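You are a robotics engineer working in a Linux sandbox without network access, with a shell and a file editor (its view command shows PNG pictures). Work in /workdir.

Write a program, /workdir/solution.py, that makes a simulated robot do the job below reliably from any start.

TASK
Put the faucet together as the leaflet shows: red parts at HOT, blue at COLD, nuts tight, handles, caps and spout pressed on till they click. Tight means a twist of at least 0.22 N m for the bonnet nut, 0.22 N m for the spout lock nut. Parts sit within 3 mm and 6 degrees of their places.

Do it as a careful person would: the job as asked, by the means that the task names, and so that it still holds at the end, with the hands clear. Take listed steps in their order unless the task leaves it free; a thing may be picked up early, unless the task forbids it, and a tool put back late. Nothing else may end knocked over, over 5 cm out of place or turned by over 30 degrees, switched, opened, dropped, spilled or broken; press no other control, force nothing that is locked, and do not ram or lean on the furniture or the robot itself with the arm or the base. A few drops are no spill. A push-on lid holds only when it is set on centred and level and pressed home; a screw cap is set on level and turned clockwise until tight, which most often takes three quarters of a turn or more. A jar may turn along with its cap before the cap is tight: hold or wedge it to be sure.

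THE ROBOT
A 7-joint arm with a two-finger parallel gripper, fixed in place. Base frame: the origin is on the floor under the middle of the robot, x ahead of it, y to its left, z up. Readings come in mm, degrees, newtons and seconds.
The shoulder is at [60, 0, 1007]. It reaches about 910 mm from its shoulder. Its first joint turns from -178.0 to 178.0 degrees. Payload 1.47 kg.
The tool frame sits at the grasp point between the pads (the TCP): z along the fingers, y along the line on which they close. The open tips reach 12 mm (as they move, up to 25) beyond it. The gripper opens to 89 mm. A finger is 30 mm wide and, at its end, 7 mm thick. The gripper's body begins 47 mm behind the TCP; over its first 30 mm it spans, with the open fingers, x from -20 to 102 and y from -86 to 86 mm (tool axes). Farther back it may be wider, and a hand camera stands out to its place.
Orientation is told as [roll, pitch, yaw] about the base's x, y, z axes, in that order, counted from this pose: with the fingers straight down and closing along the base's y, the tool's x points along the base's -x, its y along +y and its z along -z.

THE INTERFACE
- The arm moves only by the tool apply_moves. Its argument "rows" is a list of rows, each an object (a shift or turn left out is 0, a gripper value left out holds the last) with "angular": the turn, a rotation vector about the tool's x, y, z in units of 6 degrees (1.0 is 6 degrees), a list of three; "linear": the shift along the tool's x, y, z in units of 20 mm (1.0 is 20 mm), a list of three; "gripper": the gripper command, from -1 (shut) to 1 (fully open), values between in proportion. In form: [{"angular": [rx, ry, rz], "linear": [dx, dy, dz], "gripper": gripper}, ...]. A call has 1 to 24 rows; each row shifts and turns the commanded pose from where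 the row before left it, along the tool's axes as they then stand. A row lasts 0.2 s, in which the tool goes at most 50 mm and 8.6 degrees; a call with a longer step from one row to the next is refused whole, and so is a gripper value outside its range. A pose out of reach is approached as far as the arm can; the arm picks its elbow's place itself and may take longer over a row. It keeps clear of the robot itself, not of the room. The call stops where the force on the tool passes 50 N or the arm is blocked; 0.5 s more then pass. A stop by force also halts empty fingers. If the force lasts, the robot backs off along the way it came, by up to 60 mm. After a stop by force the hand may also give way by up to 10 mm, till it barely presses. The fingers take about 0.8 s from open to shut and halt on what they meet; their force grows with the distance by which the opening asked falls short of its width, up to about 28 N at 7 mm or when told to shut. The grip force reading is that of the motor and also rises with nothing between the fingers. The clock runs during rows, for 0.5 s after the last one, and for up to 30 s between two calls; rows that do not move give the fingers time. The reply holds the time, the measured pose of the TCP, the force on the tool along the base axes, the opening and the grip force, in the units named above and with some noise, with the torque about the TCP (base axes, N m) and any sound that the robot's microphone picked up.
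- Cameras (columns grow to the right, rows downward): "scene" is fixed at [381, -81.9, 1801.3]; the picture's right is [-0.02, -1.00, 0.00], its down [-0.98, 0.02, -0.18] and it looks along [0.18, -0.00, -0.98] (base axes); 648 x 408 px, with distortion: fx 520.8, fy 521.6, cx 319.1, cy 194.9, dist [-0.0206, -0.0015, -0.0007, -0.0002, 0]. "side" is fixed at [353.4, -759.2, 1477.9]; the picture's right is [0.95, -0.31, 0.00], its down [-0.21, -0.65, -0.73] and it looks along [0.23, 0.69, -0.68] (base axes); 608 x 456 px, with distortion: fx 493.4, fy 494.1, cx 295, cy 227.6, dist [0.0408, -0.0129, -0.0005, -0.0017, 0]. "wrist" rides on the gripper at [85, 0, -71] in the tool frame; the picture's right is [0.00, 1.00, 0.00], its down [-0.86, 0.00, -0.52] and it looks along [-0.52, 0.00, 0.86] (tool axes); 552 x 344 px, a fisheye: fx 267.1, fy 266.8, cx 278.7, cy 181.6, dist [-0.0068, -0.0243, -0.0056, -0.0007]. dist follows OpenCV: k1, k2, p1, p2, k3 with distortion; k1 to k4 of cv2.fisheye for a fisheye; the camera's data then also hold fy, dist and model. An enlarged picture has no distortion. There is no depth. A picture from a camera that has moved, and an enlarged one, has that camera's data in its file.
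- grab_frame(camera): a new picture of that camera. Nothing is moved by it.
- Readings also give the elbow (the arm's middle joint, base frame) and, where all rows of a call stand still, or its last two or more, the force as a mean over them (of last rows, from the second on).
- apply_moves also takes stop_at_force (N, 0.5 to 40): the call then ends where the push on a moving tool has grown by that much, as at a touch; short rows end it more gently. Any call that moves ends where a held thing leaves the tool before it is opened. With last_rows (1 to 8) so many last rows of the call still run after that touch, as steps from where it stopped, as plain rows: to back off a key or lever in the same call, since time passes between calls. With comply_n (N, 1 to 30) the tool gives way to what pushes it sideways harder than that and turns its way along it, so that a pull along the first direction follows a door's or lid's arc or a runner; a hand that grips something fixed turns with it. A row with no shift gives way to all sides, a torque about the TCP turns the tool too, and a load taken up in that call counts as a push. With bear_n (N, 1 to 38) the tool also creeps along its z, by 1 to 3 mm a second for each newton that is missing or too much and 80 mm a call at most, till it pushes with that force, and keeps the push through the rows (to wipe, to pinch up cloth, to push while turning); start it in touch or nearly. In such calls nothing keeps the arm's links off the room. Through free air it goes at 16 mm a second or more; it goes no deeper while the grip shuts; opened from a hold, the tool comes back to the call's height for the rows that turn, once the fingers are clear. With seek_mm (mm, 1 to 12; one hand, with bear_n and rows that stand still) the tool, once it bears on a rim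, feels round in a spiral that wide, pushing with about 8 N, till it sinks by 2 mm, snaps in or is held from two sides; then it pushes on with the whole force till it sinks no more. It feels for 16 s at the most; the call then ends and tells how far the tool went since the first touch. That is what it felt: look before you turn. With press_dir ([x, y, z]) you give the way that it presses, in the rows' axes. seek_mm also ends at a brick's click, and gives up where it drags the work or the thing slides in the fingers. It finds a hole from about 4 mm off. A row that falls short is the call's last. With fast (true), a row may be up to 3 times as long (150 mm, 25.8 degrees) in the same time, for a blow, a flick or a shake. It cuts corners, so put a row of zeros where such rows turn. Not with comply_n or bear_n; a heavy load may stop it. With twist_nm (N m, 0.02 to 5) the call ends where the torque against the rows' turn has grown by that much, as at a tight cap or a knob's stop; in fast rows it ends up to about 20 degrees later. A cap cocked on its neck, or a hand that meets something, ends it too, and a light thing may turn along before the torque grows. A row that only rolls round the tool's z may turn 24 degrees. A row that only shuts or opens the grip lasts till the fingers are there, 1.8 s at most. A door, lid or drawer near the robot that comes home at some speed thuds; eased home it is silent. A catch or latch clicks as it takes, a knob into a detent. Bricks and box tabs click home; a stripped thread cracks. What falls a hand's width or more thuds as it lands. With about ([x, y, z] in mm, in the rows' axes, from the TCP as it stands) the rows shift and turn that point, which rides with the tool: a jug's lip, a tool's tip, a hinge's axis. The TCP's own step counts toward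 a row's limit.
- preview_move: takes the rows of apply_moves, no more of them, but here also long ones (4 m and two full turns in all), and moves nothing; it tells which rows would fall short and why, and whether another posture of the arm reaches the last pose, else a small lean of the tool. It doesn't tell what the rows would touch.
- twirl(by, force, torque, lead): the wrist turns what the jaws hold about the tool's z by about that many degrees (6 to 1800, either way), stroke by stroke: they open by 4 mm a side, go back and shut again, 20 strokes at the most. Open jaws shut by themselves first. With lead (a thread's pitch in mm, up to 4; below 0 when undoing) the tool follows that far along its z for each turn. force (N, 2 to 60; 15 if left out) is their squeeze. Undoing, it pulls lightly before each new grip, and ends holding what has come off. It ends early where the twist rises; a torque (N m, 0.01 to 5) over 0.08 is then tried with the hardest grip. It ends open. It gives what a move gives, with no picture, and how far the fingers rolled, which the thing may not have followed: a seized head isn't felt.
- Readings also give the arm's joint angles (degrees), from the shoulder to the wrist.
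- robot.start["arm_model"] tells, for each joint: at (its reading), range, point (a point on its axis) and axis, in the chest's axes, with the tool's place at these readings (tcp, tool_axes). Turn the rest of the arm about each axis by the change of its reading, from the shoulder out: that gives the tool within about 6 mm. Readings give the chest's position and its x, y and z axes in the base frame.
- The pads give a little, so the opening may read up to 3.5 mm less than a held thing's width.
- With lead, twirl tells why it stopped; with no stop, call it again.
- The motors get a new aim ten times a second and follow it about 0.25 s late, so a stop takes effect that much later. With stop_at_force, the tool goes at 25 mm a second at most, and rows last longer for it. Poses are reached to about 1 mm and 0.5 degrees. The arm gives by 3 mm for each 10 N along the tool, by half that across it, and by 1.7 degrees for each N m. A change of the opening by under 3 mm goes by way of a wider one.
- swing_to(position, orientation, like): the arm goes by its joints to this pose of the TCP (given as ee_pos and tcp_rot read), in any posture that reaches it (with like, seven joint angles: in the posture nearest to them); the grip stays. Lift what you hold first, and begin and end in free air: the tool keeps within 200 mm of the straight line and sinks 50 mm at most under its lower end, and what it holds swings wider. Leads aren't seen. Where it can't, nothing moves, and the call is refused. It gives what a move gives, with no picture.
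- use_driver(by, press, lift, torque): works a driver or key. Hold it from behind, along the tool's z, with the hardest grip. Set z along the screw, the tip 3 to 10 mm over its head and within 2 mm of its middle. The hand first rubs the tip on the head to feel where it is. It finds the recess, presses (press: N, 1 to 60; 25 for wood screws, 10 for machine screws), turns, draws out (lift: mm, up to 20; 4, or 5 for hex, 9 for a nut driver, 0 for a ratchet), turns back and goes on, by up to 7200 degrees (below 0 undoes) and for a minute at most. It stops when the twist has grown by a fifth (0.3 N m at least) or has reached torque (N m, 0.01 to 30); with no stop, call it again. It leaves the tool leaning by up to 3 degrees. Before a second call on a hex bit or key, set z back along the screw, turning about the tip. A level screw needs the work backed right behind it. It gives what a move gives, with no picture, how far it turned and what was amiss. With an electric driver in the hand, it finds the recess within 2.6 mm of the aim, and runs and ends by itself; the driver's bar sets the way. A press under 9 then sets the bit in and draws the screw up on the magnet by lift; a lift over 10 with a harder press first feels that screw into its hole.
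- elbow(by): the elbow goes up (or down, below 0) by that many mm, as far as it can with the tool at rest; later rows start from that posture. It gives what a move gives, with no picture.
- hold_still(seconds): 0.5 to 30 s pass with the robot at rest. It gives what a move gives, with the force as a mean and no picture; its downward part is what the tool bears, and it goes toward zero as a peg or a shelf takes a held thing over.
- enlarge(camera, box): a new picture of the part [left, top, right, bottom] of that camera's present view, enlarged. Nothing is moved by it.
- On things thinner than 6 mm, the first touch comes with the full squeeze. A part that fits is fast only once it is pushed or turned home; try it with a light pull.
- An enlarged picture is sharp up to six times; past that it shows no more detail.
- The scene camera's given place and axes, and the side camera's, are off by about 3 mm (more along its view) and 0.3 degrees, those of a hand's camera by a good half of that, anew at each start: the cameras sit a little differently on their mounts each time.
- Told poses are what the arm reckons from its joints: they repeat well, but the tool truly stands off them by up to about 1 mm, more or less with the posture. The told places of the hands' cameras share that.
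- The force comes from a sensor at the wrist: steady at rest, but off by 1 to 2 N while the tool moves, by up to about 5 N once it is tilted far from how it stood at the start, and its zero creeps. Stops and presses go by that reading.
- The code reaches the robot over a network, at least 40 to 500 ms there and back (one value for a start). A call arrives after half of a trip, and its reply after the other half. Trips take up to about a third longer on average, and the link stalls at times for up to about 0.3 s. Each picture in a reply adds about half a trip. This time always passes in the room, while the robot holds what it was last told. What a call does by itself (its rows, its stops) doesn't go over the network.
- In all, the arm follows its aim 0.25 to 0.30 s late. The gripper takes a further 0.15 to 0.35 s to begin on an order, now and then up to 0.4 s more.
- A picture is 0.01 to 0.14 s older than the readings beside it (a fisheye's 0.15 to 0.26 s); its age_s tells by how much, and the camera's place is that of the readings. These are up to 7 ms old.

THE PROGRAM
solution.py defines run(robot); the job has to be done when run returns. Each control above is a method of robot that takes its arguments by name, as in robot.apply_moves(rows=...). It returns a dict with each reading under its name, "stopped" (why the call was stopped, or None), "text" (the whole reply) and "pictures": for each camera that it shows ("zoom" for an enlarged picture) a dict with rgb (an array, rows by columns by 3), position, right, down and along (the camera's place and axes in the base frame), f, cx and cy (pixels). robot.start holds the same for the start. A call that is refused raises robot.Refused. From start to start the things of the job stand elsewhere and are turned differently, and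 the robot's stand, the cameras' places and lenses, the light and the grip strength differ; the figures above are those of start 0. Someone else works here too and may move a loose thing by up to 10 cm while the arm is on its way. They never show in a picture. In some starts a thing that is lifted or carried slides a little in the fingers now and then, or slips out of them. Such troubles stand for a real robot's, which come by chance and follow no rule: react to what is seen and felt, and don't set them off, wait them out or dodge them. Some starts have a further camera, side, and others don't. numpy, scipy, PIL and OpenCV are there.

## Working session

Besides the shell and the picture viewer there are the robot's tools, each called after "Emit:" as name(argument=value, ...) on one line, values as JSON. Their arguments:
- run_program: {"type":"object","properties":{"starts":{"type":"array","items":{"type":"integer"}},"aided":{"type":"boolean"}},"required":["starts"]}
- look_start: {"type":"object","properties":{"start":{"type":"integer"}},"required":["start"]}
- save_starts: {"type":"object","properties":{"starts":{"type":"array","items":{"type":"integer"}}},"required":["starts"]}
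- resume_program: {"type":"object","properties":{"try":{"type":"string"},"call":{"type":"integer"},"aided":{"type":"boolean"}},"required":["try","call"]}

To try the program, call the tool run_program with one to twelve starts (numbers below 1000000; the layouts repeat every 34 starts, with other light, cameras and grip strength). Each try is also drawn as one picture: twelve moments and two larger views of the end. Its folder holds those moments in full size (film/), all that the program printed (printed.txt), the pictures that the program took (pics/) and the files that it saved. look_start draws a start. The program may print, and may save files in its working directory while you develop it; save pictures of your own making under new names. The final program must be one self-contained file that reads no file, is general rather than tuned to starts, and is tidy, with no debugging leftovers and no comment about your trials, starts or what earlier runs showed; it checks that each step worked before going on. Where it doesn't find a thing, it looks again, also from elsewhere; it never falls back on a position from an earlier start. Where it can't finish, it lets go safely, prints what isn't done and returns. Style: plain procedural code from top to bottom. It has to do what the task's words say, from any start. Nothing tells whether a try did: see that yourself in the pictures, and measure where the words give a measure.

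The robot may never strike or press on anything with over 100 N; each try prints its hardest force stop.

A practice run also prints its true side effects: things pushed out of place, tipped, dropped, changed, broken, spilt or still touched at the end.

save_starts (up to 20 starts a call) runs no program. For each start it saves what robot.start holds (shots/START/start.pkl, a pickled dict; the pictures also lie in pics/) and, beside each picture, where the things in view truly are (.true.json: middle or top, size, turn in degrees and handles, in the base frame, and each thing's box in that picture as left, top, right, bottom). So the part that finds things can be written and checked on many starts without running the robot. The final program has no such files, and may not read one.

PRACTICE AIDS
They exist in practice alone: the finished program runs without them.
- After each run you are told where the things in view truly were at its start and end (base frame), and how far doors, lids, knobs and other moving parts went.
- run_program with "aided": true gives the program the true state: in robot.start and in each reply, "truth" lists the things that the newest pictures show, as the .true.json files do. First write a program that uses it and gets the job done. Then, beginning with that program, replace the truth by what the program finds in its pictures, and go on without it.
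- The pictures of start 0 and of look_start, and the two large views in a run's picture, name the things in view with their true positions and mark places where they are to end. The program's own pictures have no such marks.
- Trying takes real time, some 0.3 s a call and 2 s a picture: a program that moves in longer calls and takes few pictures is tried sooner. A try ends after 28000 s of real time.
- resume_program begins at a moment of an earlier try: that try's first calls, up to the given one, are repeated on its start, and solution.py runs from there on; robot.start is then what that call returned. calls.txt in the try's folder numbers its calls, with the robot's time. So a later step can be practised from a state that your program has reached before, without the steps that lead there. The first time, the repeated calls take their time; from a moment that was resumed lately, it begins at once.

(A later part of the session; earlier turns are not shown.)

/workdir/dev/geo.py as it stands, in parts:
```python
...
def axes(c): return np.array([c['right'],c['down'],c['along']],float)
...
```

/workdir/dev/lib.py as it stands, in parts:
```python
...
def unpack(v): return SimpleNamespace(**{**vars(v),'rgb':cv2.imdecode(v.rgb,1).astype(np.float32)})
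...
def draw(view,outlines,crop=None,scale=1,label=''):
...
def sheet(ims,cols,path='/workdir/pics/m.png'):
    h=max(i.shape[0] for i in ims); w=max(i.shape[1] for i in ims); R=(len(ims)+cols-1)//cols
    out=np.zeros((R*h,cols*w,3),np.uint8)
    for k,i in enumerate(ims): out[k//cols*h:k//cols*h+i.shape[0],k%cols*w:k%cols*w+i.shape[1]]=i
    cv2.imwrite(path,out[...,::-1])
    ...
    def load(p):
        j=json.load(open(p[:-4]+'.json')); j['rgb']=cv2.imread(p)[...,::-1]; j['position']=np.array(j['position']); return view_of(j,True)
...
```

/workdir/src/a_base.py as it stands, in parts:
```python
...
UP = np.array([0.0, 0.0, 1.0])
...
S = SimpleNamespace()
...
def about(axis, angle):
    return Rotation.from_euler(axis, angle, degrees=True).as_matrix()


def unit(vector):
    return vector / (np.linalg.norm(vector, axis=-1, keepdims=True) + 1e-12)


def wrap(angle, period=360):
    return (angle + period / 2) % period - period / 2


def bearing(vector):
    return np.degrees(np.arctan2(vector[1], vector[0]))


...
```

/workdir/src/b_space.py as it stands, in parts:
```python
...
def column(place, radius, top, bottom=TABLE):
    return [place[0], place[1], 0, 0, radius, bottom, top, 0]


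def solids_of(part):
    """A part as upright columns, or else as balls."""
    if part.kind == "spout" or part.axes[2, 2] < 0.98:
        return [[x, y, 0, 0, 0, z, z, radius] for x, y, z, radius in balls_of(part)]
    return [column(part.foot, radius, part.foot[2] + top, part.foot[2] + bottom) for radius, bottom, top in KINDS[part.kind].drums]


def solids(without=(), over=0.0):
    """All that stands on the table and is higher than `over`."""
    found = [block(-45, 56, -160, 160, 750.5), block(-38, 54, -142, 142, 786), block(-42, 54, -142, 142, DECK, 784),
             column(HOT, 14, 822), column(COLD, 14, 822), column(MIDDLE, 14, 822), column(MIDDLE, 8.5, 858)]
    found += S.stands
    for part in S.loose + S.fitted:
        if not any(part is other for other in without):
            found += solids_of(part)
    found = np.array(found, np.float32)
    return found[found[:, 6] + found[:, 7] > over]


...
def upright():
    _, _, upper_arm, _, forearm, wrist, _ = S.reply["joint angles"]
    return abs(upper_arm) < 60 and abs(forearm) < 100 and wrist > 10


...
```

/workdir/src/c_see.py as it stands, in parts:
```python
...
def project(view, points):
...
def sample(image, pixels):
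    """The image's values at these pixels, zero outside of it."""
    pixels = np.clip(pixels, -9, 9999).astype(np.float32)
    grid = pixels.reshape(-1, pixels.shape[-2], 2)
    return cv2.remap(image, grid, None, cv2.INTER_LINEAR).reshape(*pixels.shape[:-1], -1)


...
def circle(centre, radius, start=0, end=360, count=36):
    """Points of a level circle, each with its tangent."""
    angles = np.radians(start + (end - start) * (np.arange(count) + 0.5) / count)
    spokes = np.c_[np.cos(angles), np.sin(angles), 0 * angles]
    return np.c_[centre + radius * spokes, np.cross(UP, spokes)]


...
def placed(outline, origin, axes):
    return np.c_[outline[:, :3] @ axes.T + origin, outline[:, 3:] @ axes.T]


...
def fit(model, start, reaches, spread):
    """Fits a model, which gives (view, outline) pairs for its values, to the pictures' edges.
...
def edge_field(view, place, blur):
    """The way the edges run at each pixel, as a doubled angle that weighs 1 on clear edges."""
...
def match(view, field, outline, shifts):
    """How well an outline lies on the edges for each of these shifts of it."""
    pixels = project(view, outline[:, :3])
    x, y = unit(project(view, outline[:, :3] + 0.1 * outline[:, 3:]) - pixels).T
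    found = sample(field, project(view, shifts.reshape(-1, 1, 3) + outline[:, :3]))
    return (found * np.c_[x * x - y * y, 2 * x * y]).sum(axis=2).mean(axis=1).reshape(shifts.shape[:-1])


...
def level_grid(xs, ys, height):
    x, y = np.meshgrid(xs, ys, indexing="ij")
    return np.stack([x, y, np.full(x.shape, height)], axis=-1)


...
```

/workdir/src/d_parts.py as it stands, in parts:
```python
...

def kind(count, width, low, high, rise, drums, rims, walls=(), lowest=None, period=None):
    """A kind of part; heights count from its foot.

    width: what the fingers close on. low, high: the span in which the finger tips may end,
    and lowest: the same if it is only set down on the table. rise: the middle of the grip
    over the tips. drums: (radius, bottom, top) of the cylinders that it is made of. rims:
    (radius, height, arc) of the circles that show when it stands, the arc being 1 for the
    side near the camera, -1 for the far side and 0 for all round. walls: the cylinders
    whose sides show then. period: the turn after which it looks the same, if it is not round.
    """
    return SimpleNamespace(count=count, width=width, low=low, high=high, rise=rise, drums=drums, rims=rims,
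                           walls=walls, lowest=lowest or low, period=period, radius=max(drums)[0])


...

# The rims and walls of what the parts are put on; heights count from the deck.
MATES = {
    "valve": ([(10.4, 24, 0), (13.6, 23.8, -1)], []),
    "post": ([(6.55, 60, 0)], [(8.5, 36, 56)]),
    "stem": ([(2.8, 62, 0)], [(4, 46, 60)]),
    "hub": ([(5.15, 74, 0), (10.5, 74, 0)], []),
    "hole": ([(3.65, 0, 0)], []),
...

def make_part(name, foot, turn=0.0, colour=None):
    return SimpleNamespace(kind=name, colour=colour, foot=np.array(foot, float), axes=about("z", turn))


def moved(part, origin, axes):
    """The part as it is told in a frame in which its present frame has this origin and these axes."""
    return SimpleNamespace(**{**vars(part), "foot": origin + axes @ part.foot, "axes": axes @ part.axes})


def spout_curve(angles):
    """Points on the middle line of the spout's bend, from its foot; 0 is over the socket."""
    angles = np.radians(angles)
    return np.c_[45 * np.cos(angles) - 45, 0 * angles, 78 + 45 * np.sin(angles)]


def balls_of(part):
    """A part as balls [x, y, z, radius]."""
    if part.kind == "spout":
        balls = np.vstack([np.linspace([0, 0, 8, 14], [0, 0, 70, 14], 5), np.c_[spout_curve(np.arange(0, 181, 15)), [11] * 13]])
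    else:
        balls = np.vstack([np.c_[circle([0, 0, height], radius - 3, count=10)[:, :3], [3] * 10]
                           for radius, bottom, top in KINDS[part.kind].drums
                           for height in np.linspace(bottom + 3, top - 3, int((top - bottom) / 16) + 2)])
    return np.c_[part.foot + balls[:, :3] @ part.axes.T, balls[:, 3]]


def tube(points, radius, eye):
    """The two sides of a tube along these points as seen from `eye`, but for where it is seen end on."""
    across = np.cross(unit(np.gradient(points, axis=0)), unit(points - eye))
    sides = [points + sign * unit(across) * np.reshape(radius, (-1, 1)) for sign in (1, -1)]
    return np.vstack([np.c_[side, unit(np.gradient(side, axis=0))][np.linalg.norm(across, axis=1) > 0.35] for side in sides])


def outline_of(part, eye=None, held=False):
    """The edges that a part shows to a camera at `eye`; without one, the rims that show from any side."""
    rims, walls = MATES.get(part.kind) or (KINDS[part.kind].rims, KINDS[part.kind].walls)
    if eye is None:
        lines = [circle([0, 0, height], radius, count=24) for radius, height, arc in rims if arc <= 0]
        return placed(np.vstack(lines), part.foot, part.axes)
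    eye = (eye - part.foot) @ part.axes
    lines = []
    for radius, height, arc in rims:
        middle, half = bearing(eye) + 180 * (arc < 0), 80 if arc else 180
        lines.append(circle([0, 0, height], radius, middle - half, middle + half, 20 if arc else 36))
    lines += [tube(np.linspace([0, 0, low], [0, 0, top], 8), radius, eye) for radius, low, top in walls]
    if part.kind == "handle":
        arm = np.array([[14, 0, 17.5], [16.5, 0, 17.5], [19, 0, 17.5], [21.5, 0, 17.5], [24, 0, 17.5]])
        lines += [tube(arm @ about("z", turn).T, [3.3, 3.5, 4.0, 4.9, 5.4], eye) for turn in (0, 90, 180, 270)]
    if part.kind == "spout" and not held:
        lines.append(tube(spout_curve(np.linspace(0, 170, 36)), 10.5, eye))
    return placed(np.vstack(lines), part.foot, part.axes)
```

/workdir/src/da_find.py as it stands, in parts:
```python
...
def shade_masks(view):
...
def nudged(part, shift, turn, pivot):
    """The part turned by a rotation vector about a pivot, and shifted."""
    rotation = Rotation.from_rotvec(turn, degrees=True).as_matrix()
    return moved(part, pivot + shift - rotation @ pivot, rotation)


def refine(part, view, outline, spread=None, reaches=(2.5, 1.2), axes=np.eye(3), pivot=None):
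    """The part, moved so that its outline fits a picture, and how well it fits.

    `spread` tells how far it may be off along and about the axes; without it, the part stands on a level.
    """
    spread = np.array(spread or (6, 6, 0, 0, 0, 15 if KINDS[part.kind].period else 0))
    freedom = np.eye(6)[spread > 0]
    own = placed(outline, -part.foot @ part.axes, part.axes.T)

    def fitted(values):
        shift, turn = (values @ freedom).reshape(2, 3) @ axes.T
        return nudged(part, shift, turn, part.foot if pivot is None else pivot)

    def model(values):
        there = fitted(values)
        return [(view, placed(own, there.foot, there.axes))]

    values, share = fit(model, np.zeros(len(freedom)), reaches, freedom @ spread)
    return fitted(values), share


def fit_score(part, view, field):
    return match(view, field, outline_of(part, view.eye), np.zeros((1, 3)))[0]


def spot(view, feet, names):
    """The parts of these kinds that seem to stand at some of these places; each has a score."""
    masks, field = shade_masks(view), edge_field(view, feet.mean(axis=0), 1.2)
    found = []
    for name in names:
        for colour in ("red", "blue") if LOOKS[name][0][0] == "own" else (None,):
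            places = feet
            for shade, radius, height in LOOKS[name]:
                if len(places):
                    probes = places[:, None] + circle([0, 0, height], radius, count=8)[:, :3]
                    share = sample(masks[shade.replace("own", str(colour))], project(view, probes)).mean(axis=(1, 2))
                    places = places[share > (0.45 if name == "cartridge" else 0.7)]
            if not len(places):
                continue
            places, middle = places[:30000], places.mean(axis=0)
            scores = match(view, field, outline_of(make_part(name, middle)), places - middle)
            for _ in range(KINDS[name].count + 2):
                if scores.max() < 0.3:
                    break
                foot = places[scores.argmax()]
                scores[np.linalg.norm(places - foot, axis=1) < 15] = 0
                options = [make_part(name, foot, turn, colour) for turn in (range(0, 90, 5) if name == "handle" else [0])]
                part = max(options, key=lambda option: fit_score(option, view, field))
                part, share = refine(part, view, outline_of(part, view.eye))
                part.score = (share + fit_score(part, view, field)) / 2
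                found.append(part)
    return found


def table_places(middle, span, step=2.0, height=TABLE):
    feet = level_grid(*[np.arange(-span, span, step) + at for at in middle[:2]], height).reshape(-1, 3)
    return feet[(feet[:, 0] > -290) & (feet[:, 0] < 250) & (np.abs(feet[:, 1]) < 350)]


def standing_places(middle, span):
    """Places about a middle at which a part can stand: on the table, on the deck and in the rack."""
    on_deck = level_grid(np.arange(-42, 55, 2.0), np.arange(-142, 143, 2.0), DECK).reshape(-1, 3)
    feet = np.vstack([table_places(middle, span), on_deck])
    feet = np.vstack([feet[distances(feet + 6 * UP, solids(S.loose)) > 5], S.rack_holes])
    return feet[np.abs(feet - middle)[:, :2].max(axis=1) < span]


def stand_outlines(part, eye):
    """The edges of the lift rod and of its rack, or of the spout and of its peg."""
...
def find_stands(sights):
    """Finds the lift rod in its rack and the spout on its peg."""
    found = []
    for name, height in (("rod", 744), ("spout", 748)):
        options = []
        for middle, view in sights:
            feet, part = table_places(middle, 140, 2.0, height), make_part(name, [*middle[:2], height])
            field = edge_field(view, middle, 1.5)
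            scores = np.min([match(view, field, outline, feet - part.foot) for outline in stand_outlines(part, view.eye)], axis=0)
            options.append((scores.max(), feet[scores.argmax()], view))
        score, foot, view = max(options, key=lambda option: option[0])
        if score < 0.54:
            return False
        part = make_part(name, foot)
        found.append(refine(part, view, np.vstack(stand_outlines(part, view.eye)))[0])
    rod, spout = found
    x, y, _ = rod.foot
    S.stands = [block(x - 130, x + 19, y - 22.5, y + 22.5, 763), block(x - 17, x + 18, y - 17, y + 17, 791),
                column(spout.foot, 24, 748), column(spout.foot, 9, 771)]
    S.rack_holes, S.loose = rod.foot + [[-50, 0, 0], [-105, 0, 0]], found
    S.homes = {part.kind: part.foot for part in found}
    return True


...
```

View /workdir/pics/m.png

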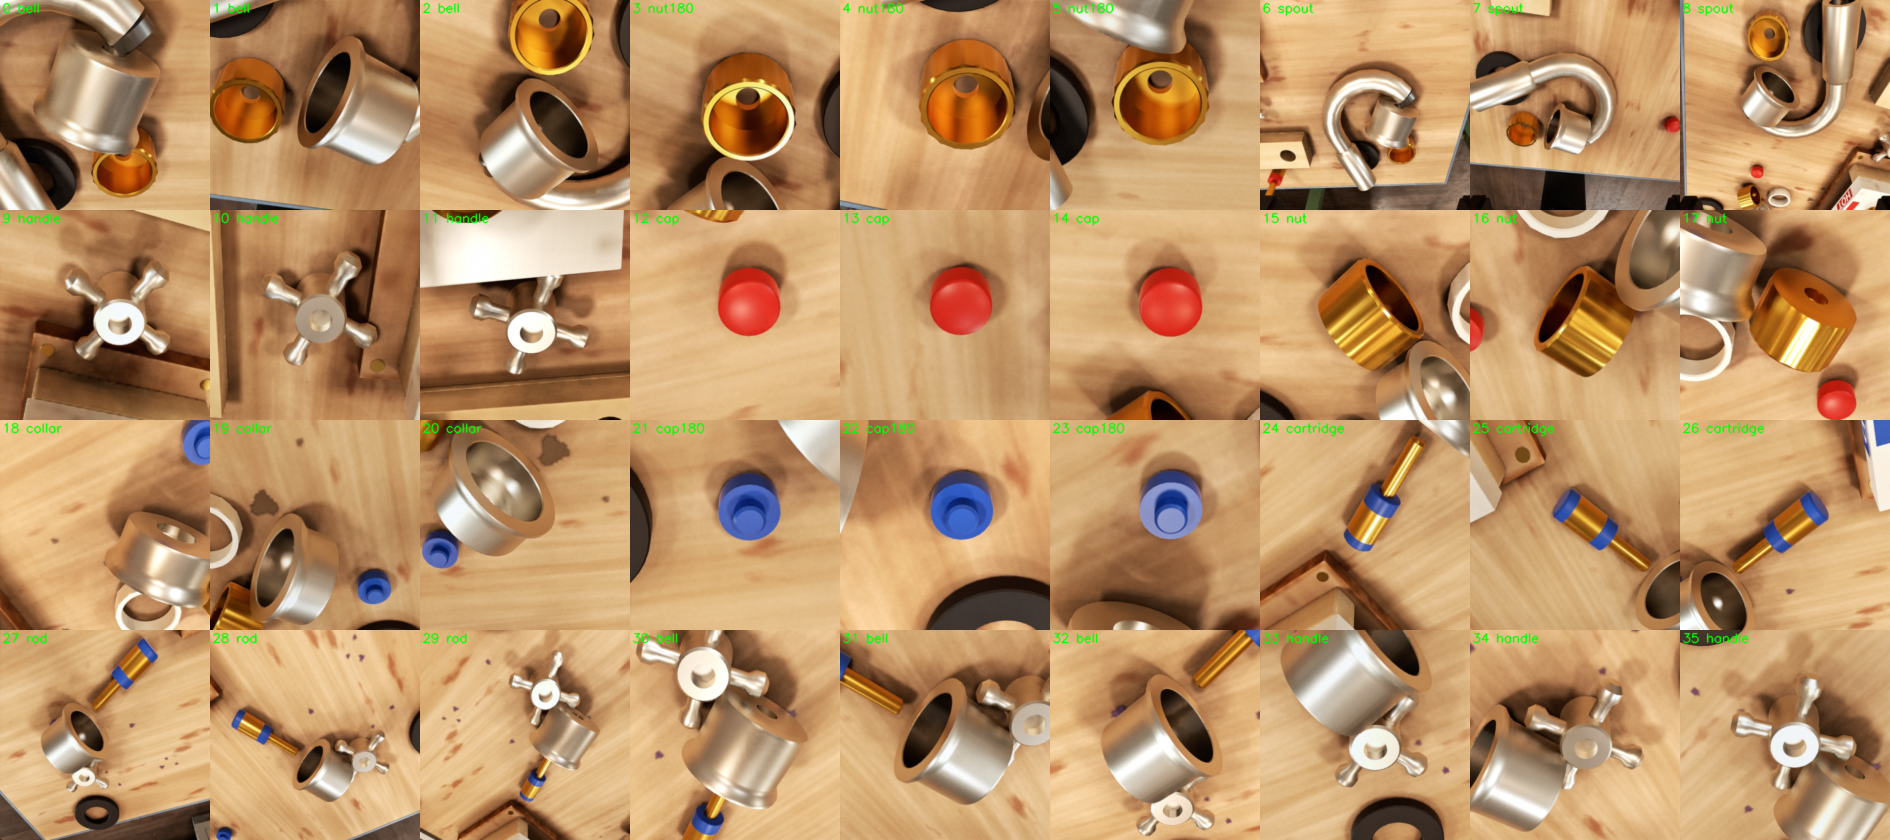

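```bash
cd /workdir; grep -h " deck \[" runs/031*/log.txt | cut -c1-150; grep -h "measure_mate" runs/031_start37/log.txt | cut -c1-120 | head; cp -r src /tmp/src_031; python3 - <<'E'
def sub(f,a,b):
    s=open(f).read(); assert s.count(a)==1,(f,a); open(f,'w').write(s.replace(a,b))
def cut(f,a,b,new):
    s=open(f).read(); i=s.index(a); j=s.index(b,i) if b else len(s); open(f,'w').write(s[:i]+new+s[j:])
P='src/d_parts.py'
cut(P,'def kind(','# The rims and walls of what','''def spout_curve(angles):
    """Points on the middle line of the spout's bend, from its foot; 0 is over the socket."""
    angles = np.radians(angles)
    return np.c_[45 * np.cos(angles) - 45, 0 * angles, 78 + 45 * np.sin(angles)]


def kind(drums, lines, rims, walls=(), limbs=(), period=None, *, grip, fallen, shade):
    """A kind of part; heights count from its foot.

    drums: (radius, bottom, top) of the cylinders that it is made of, and limbs: its tubes, as
    rows of balls. lines: (radius, height) of its bores and bands. rims: (radius, height, arc)
    of the circles that show best when it stands, the arc being 1 for the side near the camera,
    -1 for the far side and 0 for all round. walls: the cylinders whose sides show then.
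    period: the turn after which it looks the same, if it is not round.
    grip: the width that the fingers close on, the lowest and highest that their tips may end,
    and the middle of the grip over the tips. fallen: the width and height at which it is held
    if it has fallen over, and the (tilt, roll) in which it can lie.
    """
    return SimpleNamespace(
        drums=drums, lines=lines, rims=rims, walls=walls, limbs=limbs, period=period, shade=shade,
        width=grip[0], low=grip[1], high=grip[2], rise=grip[3], side_width=fallen[0], side_height=fallen[1],
        rests=[(0, 0), *fallen[2:]], radius=28.5 if period == 90 else max(drums)[0], length=drums[-1][2])


ARMS = [np.c_[np.outer([14, 16.5, 19, 21.5, 24], about("z", turn)[:, 0]) + 17.5 * UP, [3.3, 3.5, 4.0, 4.9, 5.4]]
        for turn in (0, 90, 180, 270)]
BEND = [np.c_[spout_curve(np.linspace(0, 190, 33)), [10.5] * 33]]
KINDS = {
    "ring": kind([(27, 0, 8)], [(14.85, 0), (14.85, 8)], [(14.85, 8, 0), (26.7, 7.8, -1), (26.75, 0.2, 1)],
                 grip=(54, 1, 4.6, 3), fallen=(54, 4, (90, 0)), shade="dark"),
    "cartridge": kind([(9, 0, 32), (4, 32, 62)], [(9, 6), (9, 24)],
                      [(8.7, 31.8, 0), (2.8, 62, 0), (8.75, 24, 1), (8.75, 6, 1)], [(4, 36, 60)],
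                      grip=(8, 36, 48, 11), fallen=(18, 22, (90, 0)), shade="own"),
    "bonnet nut": kind([(17.6, 0, 22)], [(14.6, 0), (5, 22)], [(5, 21.8, 0), (17.6, 20.6, 0)],
                       grip=(35, 5, 13, 7), fallen=(35, 12, (90, 0), (180, 0)), shade="gold"),
    "lock nut": kind([(17.6, 0, 12)], [(14.55, 0), (14.55, 12)], [(14.55, 12, 0), (17.6, 12, -1)],
                     grip=(35, 2, 7.5, 4), fallen=(35, 7, (90, 0)), shade="pale"),
    "bell": kind([(26, 0, 4), (22.25, 4, 35)], [(20, 0), (5.3, 35)], [(5.3, 35, 0), (22, 34.3, 0)],
                 grip=(44.5, 14, 24, 9), fallen=(44.5, 24, (97, 0), (180, 0)), shade="pale"),
    "collar": kind([(26, 0, 4), (22.25, 4, 22)], [(20, 0), (9.3, 22)], [(9.3, 22, 0), (22, 21.4, 0)],
                   grip=(44.5, 8, 14, 6), fallen=(44.5, 16, (102, 0), (180, 0)), shade="pale"),
    "handle": kind([(11, 0, 26)], [(4.5, 0), (5.15, 26)], [(5.15, 26, 0), (10.5, 26, 0)], [], ARMS, 90,
                   grip=(43.2, 5, 8.5, 11), fallen=(44, 17.5, (55, 45), (180, 45)), shade="pale"),
    "cap": kind([(4.5, 0, 6), (8.8, 6, 14)], [], [(8.65, 12.85, -1), (8.75, 6, 1)],
                grip=(17.6, 6.8, 9.3, 3), fallen=(17.6, 10, (54, 0), (90, 0), (180, 0)), shade="own"),
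    "rod": kind([(3, 0, 110), (7.5, 110, 122)], [], [(7.1, 121.6, -1), (2.9, 1.2, 1), (7.35, 110.2, 1)],
                [(3, 3, 50), (3, 56, 100)], grip=(15, 103, 114, 8), fallen=(15, 116, (87.6, 0)), shade="pale"),
    "spout": kind([(14, 0, 60), (10.5, 60, 78)], [(9, 0)], [(14, 0.2, 1), (14, 59.5, 1), (11, 64, 1)], [(14, 2, 58)],
                  BEND, 360, grip=(21, 0, 0, 0), fallen=(28, 48, (90, 88), (90, -88)), shade="pale"),
}

''')
cut(P,'def make_part','def tube','''def make_part(name, foot, turn=0.0, colour=None):
    """An upright part. It is sure if it is known to be upright, and fallen if it was found lying."""
    return SimpleNamespace(kind=name, colour=colour, foot=np.array(foot, float), axes=about("z", turn), sure=False, fallen=False)


def moved(part, origin, axes):
    """The part as it is told in a frame in which its present frame has this origin and these axes."""
    return SimpleNamespace(**{**vars(part), "foot": origin + axes @ part.foot, "axes": axes @ part.axes})


def middle_of(part):
    return part.foot + KINDS[part.kind].length / 2 * part.axes[:, 2]


def limbs_of(part):
    balls = np.vstack([np.zeros((0, 4)), *[limb[::2] for limb in KINDS[part.kind].limbs]])
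    return np.c_[part.foot + balls[:, :3] @ part.axes.T, balls[:, 3]]


def balls_of(part):
    """A part as balls [x, y, z, radius]."""
    points = np.vstack([circle([0, 0, height], radius - 3, count=int(radius / 3) ** 2 // 6 + 4)[:, :3]
                        for radius, bottom, top in KINDS[part.kind].drums
                        for height in np.linspace(bottom + 3, top - 3, int((top - bottom) / 14) + 2)])
    return np.vstack([np.c_[part.foot + points @ part.axes.T, [3] * len(points)], limbs_of(part)])


def underside(part):
    """The height of a part's lowest point."""
    x, y, z = part.axes[:, 2]
    rims = [part.foot[2] + height * z - radius * np.hypot(x, y) for radius, *ends in KINDS[part.kind].drums for height in ends]
    return min([*rims, *(limbs_of(part) @ [0, 0, 1, -1])])


def resting(name, colour, place, tilt, roll, turn):
    """A part that rests with its middle over a place on the ground, its top tilted the way of `turn`."""
    part = moved(make_part(name, np.zeros(3), roll, colour), 0, about("z", turn) @ about("y", tilt))
    part.foot, part.fallen = place - [*middle_of(part)[:2], underside(part)], tilt > 0
    return part


''')
cut(P,'def outline_of',None,'''def full_outline(part, eye):
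    """All the edges that a part shows to a camera at `eye`, whichever way it is turned."""
    spec, eye = KINDS[part.kind], (eye - part.foot) @ part.axes
    circles = spec.lines + [(radius, height) for radius, *ends in spec.drums for height in ends
                            if not any(height in other[1:] and other[0] > radius for other in spec.drums)]
    lines = [circle([0, 0, height], radius - 0.15, count=int(1.6 * radius) + 8) for radius, height in circles]
    lines += [tube(np.linspace([0, 0, bottom + 1], [0, 0, top - 1], int((top - bottom) / 4) + 2), radius, eye)
              for radius, bottom, top in spec.drums]
    outline = np.vstack(lines + [tube(limb[:, :3], limb[:, 3], eye) for limb in spec.limbs])
    x, y, z = np.moveaxis(outline[:, None, :3] + np.geomspace(1, 50, 14)[:, None] * unit(eye - outline[:, None, :3]), -1, 0)
    hidden = [(np.hypot(x, y) < radius - 0.5) & (z > bottom + 0.3) & (z < top - 0.3) for radius, bottom, top in spec.drums]
    return placed(outline[~np.any(hidden, axis=(0, 2))], part.foot, part.axes)


def outline_of(part, eye=None, held=False):
    """The best edges that a part shows to a camera at `eye`; without one, the rims that show from any side."""
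    if part.fallen:
        return full_outline(part, eye)
    rims, walls = MATES.get(part.kind) or (KINDS[part.kind].rims, KINDS[part.kind].walls)
    if eye is None:
        lines = [circle([0, 0, height], radius, count=24) for radius, height, arc in rims if arc <= 0]
        return placed(np.vstack(lines), part.foot, part.axes)
    eye, held_spout = (eye - part.foot) @ part.axes, held and part.kind == "spout"
    lines = []
    for radius, height, arc in rims:
        middle, half = 0 if held_spout else bearing(eye) + 180 * (arc < 0), 80 if arc else 180
        if not (held_spout and height < 1 and eye[0] < 26):
            lines.append(circle([0, 0, height], radius, middle - half, middle + half, 20 if arc else 36))
    lines += [tube(np.linspace([0, 0, low], [0, 0, top], 8), radius, eye) for radius, low, top in walls]
    if part.kind in KINDS and not held_spout:
        lines += [tube(limb[:, :3], limb[:, 3], eye) for limb in KINDS[part.kind].limbs]
    return placed(np.vstack(lines), part.foot, part.axes)
''')
cut('src/b_space.py','def solids_of','def solids(','''def solids_of(part):
    """A part as balls, or as columns and balls if it is upright."""
    drums, balls = ([], balls_of(part)) if part.axes[2, 2] < 0.98 else (KINDS[part.kind].drums, limbs_of(part))
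    return [column(part.foot, radius, part.foot[2] + top, part.foot[2] + bottom) for radius, bottom, top in drums] + \\
        [[x, y, 0, 0, 0, z, z, radius] for x, y, z, radius in balls]


''')
F='src/da_find.py'
cut(F,'def refine','def fit_score','''def refine(part, pairs, spread=None, reaches=(2.5, 1.2), axes=np.eye(3), pivot=None):
    """The part, moved so that its outlines fit their views, and how well they fit.

    `spread` tells how far it may be off along and about the axes; without it, the part rests on a level.
    """
    spread = np.array(spread or (6, 6, 0, 0, 0, 15 if KINDS[part.kind].period or part.fallen else 0))
    freedom = np.eye(6)[spread > 0]
    own = [(view, placed(outline, -part.foot @ part.axes, part.axes.T)) for view, outline in pairs]

    def fitted(values):
        shift, turn = (values @ freedom).reshape(2, 3) @ axes.T
        return nudged(part, shift, turn, part.foot if pivot is None else pivot)

    def model(values):
        there = fitted(values)
        return [(view, placed(outline, there.foot, there.axes)) for view, outline in own]

    values, share = fit(model, np.zeros(len(freedom)), reaches, freedom @ spread)
    return fitted(values), share


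''')
sub(F,'def table_places','''def best_rests(name, colour, places, rest, looks, count):
    """The poses of a rest that match the edges best, over these places and all turns; looks are (view, field)."""
    spec, middle, options = KINDS[name], places.mean(axis=0), []
    turns = np.arange(0, 360, min(400 / spec.length, 1.7 if name == "spout" else 9))
    for turn in turns if rest[0] % 180 else turns[turns < (spec.period or 1)]:
        part = resting(name, colour, middle, *rest, turn)
        scores = np.mean([match(view, field, full_outline(part, view.eye)[::2], places - middle) for view, field in looks], axis=0)
        options.append((scores.max(), turn, places[scores.argmax()]))
    found = []
    while options and len(found) < count:
        score, turn, place = max(options, key=lambda option: option[0])
        options = [option for option in options if abs(wrap(option[1] - turn)) > 25]
        found.append(resting(name, colour, place, *rest, turn))
        found[-1].score = score
    return found


def spot_fallen(view, places, name, colour):
    """The parts of a kind that seem to lie at some of these places; each has a score."""
    spec, field = KINDS[name], edge_field(view, places.mean(axis=0), 1.5)
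    mask, found = shade_masks(view)[spec.shade.replace("own", str(colour))], []
    for rest in spec.rests[1:]:
        height = middle_of(resting(name, colour, np.zeros(3), *rest, 0))[2]
        probes = np.vstack([circle([0, 0, height], radius, count=8)[:, :3] for radius in (1.5, 4, 7, spec.radius * 0.9)])
        likely = places[sample(mask, project(view, places[:, None] + probes)).mean(axis=(1, 2)) > 0.08]
        tiles = likely[:, 0] // 90 + 100 * (likely[:, 1] // 90) + 1e4 * likely[:, 2]
        for tile in np.unique(tiles):
            found += best_rests(name, colour, likely[tiles == tile], rest, [(view, field)], 2)
    found = sorted(found, key=lambda part: -part.score)[:5]
    for part in found:
        seen, share = refine(part, [(view, full_outline(part, view.eye))], pivot=middle_of(part))
        part.foot, part.axes, part.score = seen.foot, seen.axes, (share + fit_score(seen, view, field)) / 2
    return found


def table_places''')
import re
for f in ('src/da_find.py','src/f_handle.py'):
    s=open(f).read()
    s=s.replace('refine(part, view, outline_of(part, view.eye))','refine(part, [(view, outline_of(part, view.eye))])')
    s=s.replace('refine(part, view, np.vstack(stand_outlines(part, view.eye)))','refine(part, [(view, np.vstack(stand_outlines(part, view.eye)))])')
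    s=re.sub(r'refine\((\w+), view, (outline|showing\(guess\))',r'refine(\1, [(view, \2)]',s)
    open(f,'w').write(s)
E
grep -n "refine(" src/*.py; cat > /tmp/t.py <<'E'
exec(open('/workdir/dev/lib.py').read())
import time
d=pickle.load(open('/workdir/runs/028_start12/tipped.pkl','rb')); S.loose,S.fitted,S.stands,S.rack_holes=[],[],d['stands'],np.zeros((0,3))
V=[(s[1],unpack(s[2])) for s in d['shots']]; ims=[]; best={}
for name,col in [('cartridge','blue'),('cartridge','red'),('bonnet nut',None),('bell',None),('collar',None),('cap','blue'),('cap','red'),('handle',None),('lock nut',None),('ring',None),('rod',None),('spout',None)]:
    t=time.time(); L=[]
    for k,(m,v) in enumerate(V):
        pl=standing_places(m,190); pl=pl[::1] if 0 else pl[(np.round(pl[:,0]/2)+np.round(pl[:,1]/2))%2==0]
        L+=[(p.score,k,p) for p in spot_fallen(v,pl,name,col)]
    L.sort(key=lambda a:-a[0]); print(name,col,'%.0fs'%(time.time()-t),[(round(float(s),2),middle_of(p)[:2].round().astype(int).tolist(),round(np.degrees(np.arccos(p.axes[2,2]))),round(bearing(p.axes[:,2]))) for s,k,p in L[:6]],flush=True)
E
python3 /tmp/t.py
```

```text
    20  deck [ 713.3 -119.9    0. ] -0.1 shoulder [-653.5  118.7 1007.2] mount [-1.68, -0.3, 0.57, -0.1, 0.28, 0.25]
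    18  deck [661.9 350.    0. ] 44.7 shoulder [-674.2  174.1 1006.9] mount [2.33, 1.02, -2.58, 0.07, 0.04, 0.14]
    17  deck [591.9 278.8   0. ] 45.2 shoulder [-572.7  180.9 1007. ] mount [0.16, -0.23, -3.79, 0.02, 0.32, 0.06]
    22  deck [625.  386.6   0. ] 44.8 shoulder [-673.4  124.1 1006.9] mount [-0.92, 1.45, -0.37, -0.0, 0.2, 0.21]
    20  deck [627.  243.6   0. ] 45.1 shoulder [-572.8  229.7 1007.1] mount [0.77, 1.71, -1.23, -0.13, 0.03, -0.04]
    18  deck [660.7 348.5   0. ] 45.0 shoulder [-671.6  178.  1006.9] mount [1.41, -1.24, -3.11, -0.1, 0.11, 0.06]
    20  deck [592.4 279.    0. ] 44.8 shoulder [-574.3  177.2 1006.9] mount [-1.51, 0.89, 0.35, -0.03, 0.02, 0.14]
    18  deck [519.1 280.6   0. ] 44.9 shoulder [-523.   125.9 1007. ] mount [-0.76, 1.09, -1.6, -0.04, 0.24, 0.13]
    18  deck [625.6 383.8   0. ] 44.9 shoulder [-671.5  127.9 1007.1] mount [-2.97, 0.47, 0.55, 0.16, -0.09, 0.13]
    19  deck [554.1 313.2   0. ] 45.0 shoulder [-570.8  128.2 1007. ] mount [-1.51, -1.36, -2.02, -0.09, 0.06, -0.06]
   316     fit 26 measure_mate valve at [ -0.2 101.9 798. ] d [-0.2  0.3  0. ] rot [0. 0. 0.] share 0.82 n 28
   352     fit 30 measure_mate valve at [   0.9 -101.1  798. ] d [0.9 0.5 0. ] rot [0. 0. 0.] share 0.50 n 38
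  1114     fit 78 measure_mate hub at [  0.2 102.2 798. ] d [0.2 0.6 0. ] rot [0. 0. 0.] share 0.98 n 47
  1140     fit 82 measure_mate hub at [  -0.5 -101.3  798. ] d [-0.5  0.3  0. ] rot [0. 0. 0.] share 0.98 n 49
src/da_find.py:20:def refine(part, pairs, spread=None, reaches=(2.5, 1.2), axes=np.eye(3), pivot=None):
src/da_find.py:68:                part, share = refine(part, [(view, outline_of(part, view.eye))])
src/da_find.py:104:        seen, share = refine(part, [(view, full_outline(part, view.eye))], pivot=middle_of(part))
src/da_find.py:147:        found.append(refine(part, [(view, np.vstack(stand_outlines(part, view.eye)))])[0])
src/f_handle.py:31:    seen, share = refine(seen, [(view, outline)], reaches=(1.5, 0.8))
src/f_handle.py:108:        return refine(guess, [(view, showing(guess))], (1.5, 1.5, 1, 0.5, 2, 0), (2.5, 1), S.axes, pads)
src/f_handle.py:132:        seen, share = refine(mate, [(view, outline)], (1.5, 1.5, 0, 0, 0, 0), (1.8, 0.8))
src/f_handle.py:224:    part, share = refine(part, [(view, outline)], (0.6, 0.6, 3, 0, 0, 5 if KINDS[step.kind].period else 0))
cartridge blue 1s [(0.69, [-81, -162], 90, -144), (0.6, [-79, -164], 90, -145), (0.59, [-80, -163], 90, -147), (0.52, [-56, -144], 90, 37), (0.46, [-56, -143], 90, 39), (0.43, [-56, -145], 90, 33)]
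cartridge red 2s [(0.48, [-55, -146], 90, 30), (0.46, [-53, -145], 90, -147), (0.45, [-24, 168], 90, -154), (0.44, [-36, 285], 90, 176), (0.43, [-43, 117], 90, 90), (0.43, [-52, -149], 90, 25)]
bonnet nut None 2s [(0.86, [-189, 257], 180, 1), (0.73, [-76, -159], 90, 121), (0.71, [-91, -167], 90, 116), (0.66, [-75, -159], 90, -43), (0.66, [-29, 284], 90, 90), (0.65, [-159, 29], 90, 43)]
bell None 8s [(0.67, [-148, 249], 97, -156), (0.63, [-140, -200], 97, -164), (0.62, [-220, -56], 180, -1), (0.61, [76, -105], 97, -180), (0.6, [-101, 286], 180, 3), (0.58, [34, -125], 97, 180)]
collar None 9s [(0.63, [-140, 248], 102, -153), (0.61, [-26, -122], 102, 0), (0.61, [73, -90], 102, -180), (0.6, [-276, -8], 102, -54), (0.58, [68, -124], 102, -180), (0.57, [-157, 159], 102, 90)]
cap blue 2s [(0.94, [-169, -44], 180, 10), (0.83, [-169, -44], 180, 19), (0.79, [-169, -43], 54, -89), (0.72, [-171, -45], 54, 33), (0.71, [-172, -42], 54, -53), (0.7, [-170, -45], 54, 71)]
cap red 2s [(0.84, [-160, 79], 54, 126), (0.8, [-162, 82], 54, -62), (0.77, [-163, 79], 54, 43), (0.73, [-161, 81], 180, 0), (0.66, [-161, 79], 180, 3), (0.64, [-20, 169], 54, 178)]
handle None 9s [(0.68, [-155, -236], 180, 72), (0.58, [-12, 180], 180, 42), (0.55, [-9, 180], 180, 43), (0.55, [-12, 180], 180, 27), (0.55, [-11, 180], 180, 68), (0.54, [-18, 174], 55, 36)]
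lock nut None 5s [(0.77, [-185, 214], 90, -73), (0.77, [-185, 214], 90, 107), (0.75, [-116, 206], 90, -165), (0.72, [-80, -154], 90, -45), (0.72, [-80, -154], 90, 135), (0.67, [-180, 155], 90, -124)]
ring None 6s [(0.69, [-124, 217], 90, -162), (0.68, [-88, -161], 90, -46), (0.68, [-88, -161], 90, 134), (0.63, [-21, 221], 90, 100), (0.63, [-21, 221], 90, -80), (0.62, [-164, 162], 90, 72)]
rod None 15s [(0.64, [-117, -213], 88, 97), (0.6, [-116, -225], 88, -83), (0.57, [84, -148], 88, -89), (0.57, [-140, 238], 88, 115), (0.56, [-54, -102], 88, -88), (0.55, [-131, 224], 88, -59)]
spout None 85s [(0.54, [-135, 249], 90, -66), (0.5, [-192, 236], 90, -96), (0.45, [-132, -23], 90, -58), (0.43, [0, 188], 90, -87), (0.43, [-26, 186], 90, -75), (0.4, [-188, 221], 90, -158)]
```

```bash
cd /workdir; wc -l src/*.py | tail -1; cat > /tmp/t2.py <<'E'
exec(open('/workdir/dev/lib.py').read())
import time
d=pickle.load(open(glob.glob('/workdir/runs/032*/close.pkl')[0],'rb'))['shots']; ims=[]
S.loose,S.fitted,S.stands=[],[],[]
cases=[(0,'bell',(-175,205)),(3,'bonnet nut',(-188,256)),(6,'spout',(-140,250)),(9,'handle',(-12,182)),(12,'cap',(-162,82)),(15,'bonnet nut',(-163,33)),(18,'collar',(-139,-8)),(21,'cap',(-170,-42)),(24,'cartridge',(-94,-169)),(30,'bell',(-148,-197))]
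for k,name,xy in cases:
    t=time.time(); V=[unpack(s[2]) for s in d[k:k+3]]; mid=np.array([*xy,740.]); looks=[(v,edge_field(v,mid,1.2)) for v in V]
    span=40 if name=='spout' else 14
    places=level_grid(*[np.arange(-span,span+1,2.)+a for a in xy],740).reshape(-1,3); R=[]
    for rest in KINDS[name].rests:
        for p in best_rests(name,None,places,rest,looks,2):
            pairs=[(v,full_outline(p,v.eye)) for v in V]; s,sh=refine(p,pairs,pivot=middle_of(p))
            pairs=[(v,full_outline(s,v.eye)) for v in V]; s2,sh2=refine(s,pairs,(3,3,3,6,6,6),pivot=middle_of(s))
            R.append((sh,sh2,p.score,sum(len(o) for _,o in pairs),rest,s,s2))
    R.sort(key=lambda r:-r[1]); print(name,'%.0fs'%(time.time()-t),[(round(float(r[0]),2),round(float(r[1]),2),round(float(r[2]),2),r[3],r[4][0]) for r in R[:4]], 'dz %.1f'%(underside(R[0][6])-740),'tilt %.0f'%np.degrees(np.arccos(R[0][6].axes[2,2])),flush=True)
    s=R[0][6]
    ims+=[draw(v,[full_outline(s,v.eye)],scale=320/max(v.rgb.shape),label=name) for v in (V[0],V[2])]
sheet(ims,6)
E
python3 /tmp/t2.py
```

```text
 1496 total
bell 1s [(0.6, 0.65, 0.5, 453, 97), (0.39, 0.41, 0.22, 397, 0), (0.37, 0.38, 0.26, 422, 97), (0.42, 0.38, 0.22, 429, 180)] dz 0.2 tilt 96
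bonnet nut 1s [(0.63, 0.74, 0.56, 253, 0), (0.66, 0.69, 0.69, 299, 180), (0.43, 0.41, 0.35, 271, 90), (0.35, 0.36, 0.32, 251, 90)] dz -1.0 tilt 1
spout 29s [(0.51, 0.52, 0.31, 542, 90), (0.49, 0.51, 0.23, 525, 90), (0.44, 0.47, 0.25, 542, 90), (0.4, 0.43, 0.19, 533, 90)] dz -0.1 tilt 91
handle 1s [(0.54, 0.58, 0.39, 332, 0), (0.54, 0.53, 0.29, 331, 0), (0.49, 0.48, 0.29, 315, 180), (0.47, 0.47, 0.34, 317, 180)] dz -1.1 tilt 2
cap 1s [(0.46, 0.9, 0.68, 127, 0), (0.42, 0.69, 0.56, 191, 180), (0.52, 0.52, 0.5, 153, 54), (0.44, 0.49, 0.47, 152, 54)] dz -2.0 tilt 1
bonnet nut 1s [(0.59, 0.66, 0.61, 285, 90), (0.5, 0.64, 0.42, 270, 90), (0.44, 0.43, 0.3, 298, 180), (0.36, 0.34, 0.3, 253, 0)] dz -1.0 tilt 88
collar 1s [(0.38, 0.7, 0.42, 439, 102), (0.31, 0.38, 0.24, 428, 102), (0.33, 0.31, 0.23, 409, 0), (0.3, 0.31, 0.24, 419, 180)] dz -0.9 tilt 100
cap 1s [(0.76, 0.84, 0.76, 191, 180), (0.36, 0.55, 0.56, 126, 0), (0.42, 0.44, 0.42, 155, 54), (0.3, 0.36, 0.41, 151, 54)] dz 0.6 tilt 179
cartridge 1s [(0.6, 0.83, 0.53, 316, 90), (0.46, 0.49, 0.19, 320, 90), (0.38, 0.42, 0.11, 321, 0)] dz -1.0 tilt 90
bell 1s [(0.42, 0.66, 0.43, 454, 97), (0.37, 0.38, 0.19, 431, 180), (0.33, 0.37, 0.23, 437, 97), (0.34, 0.36, 0.17, 415, 0)] dz -1.2 tilt 96
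```

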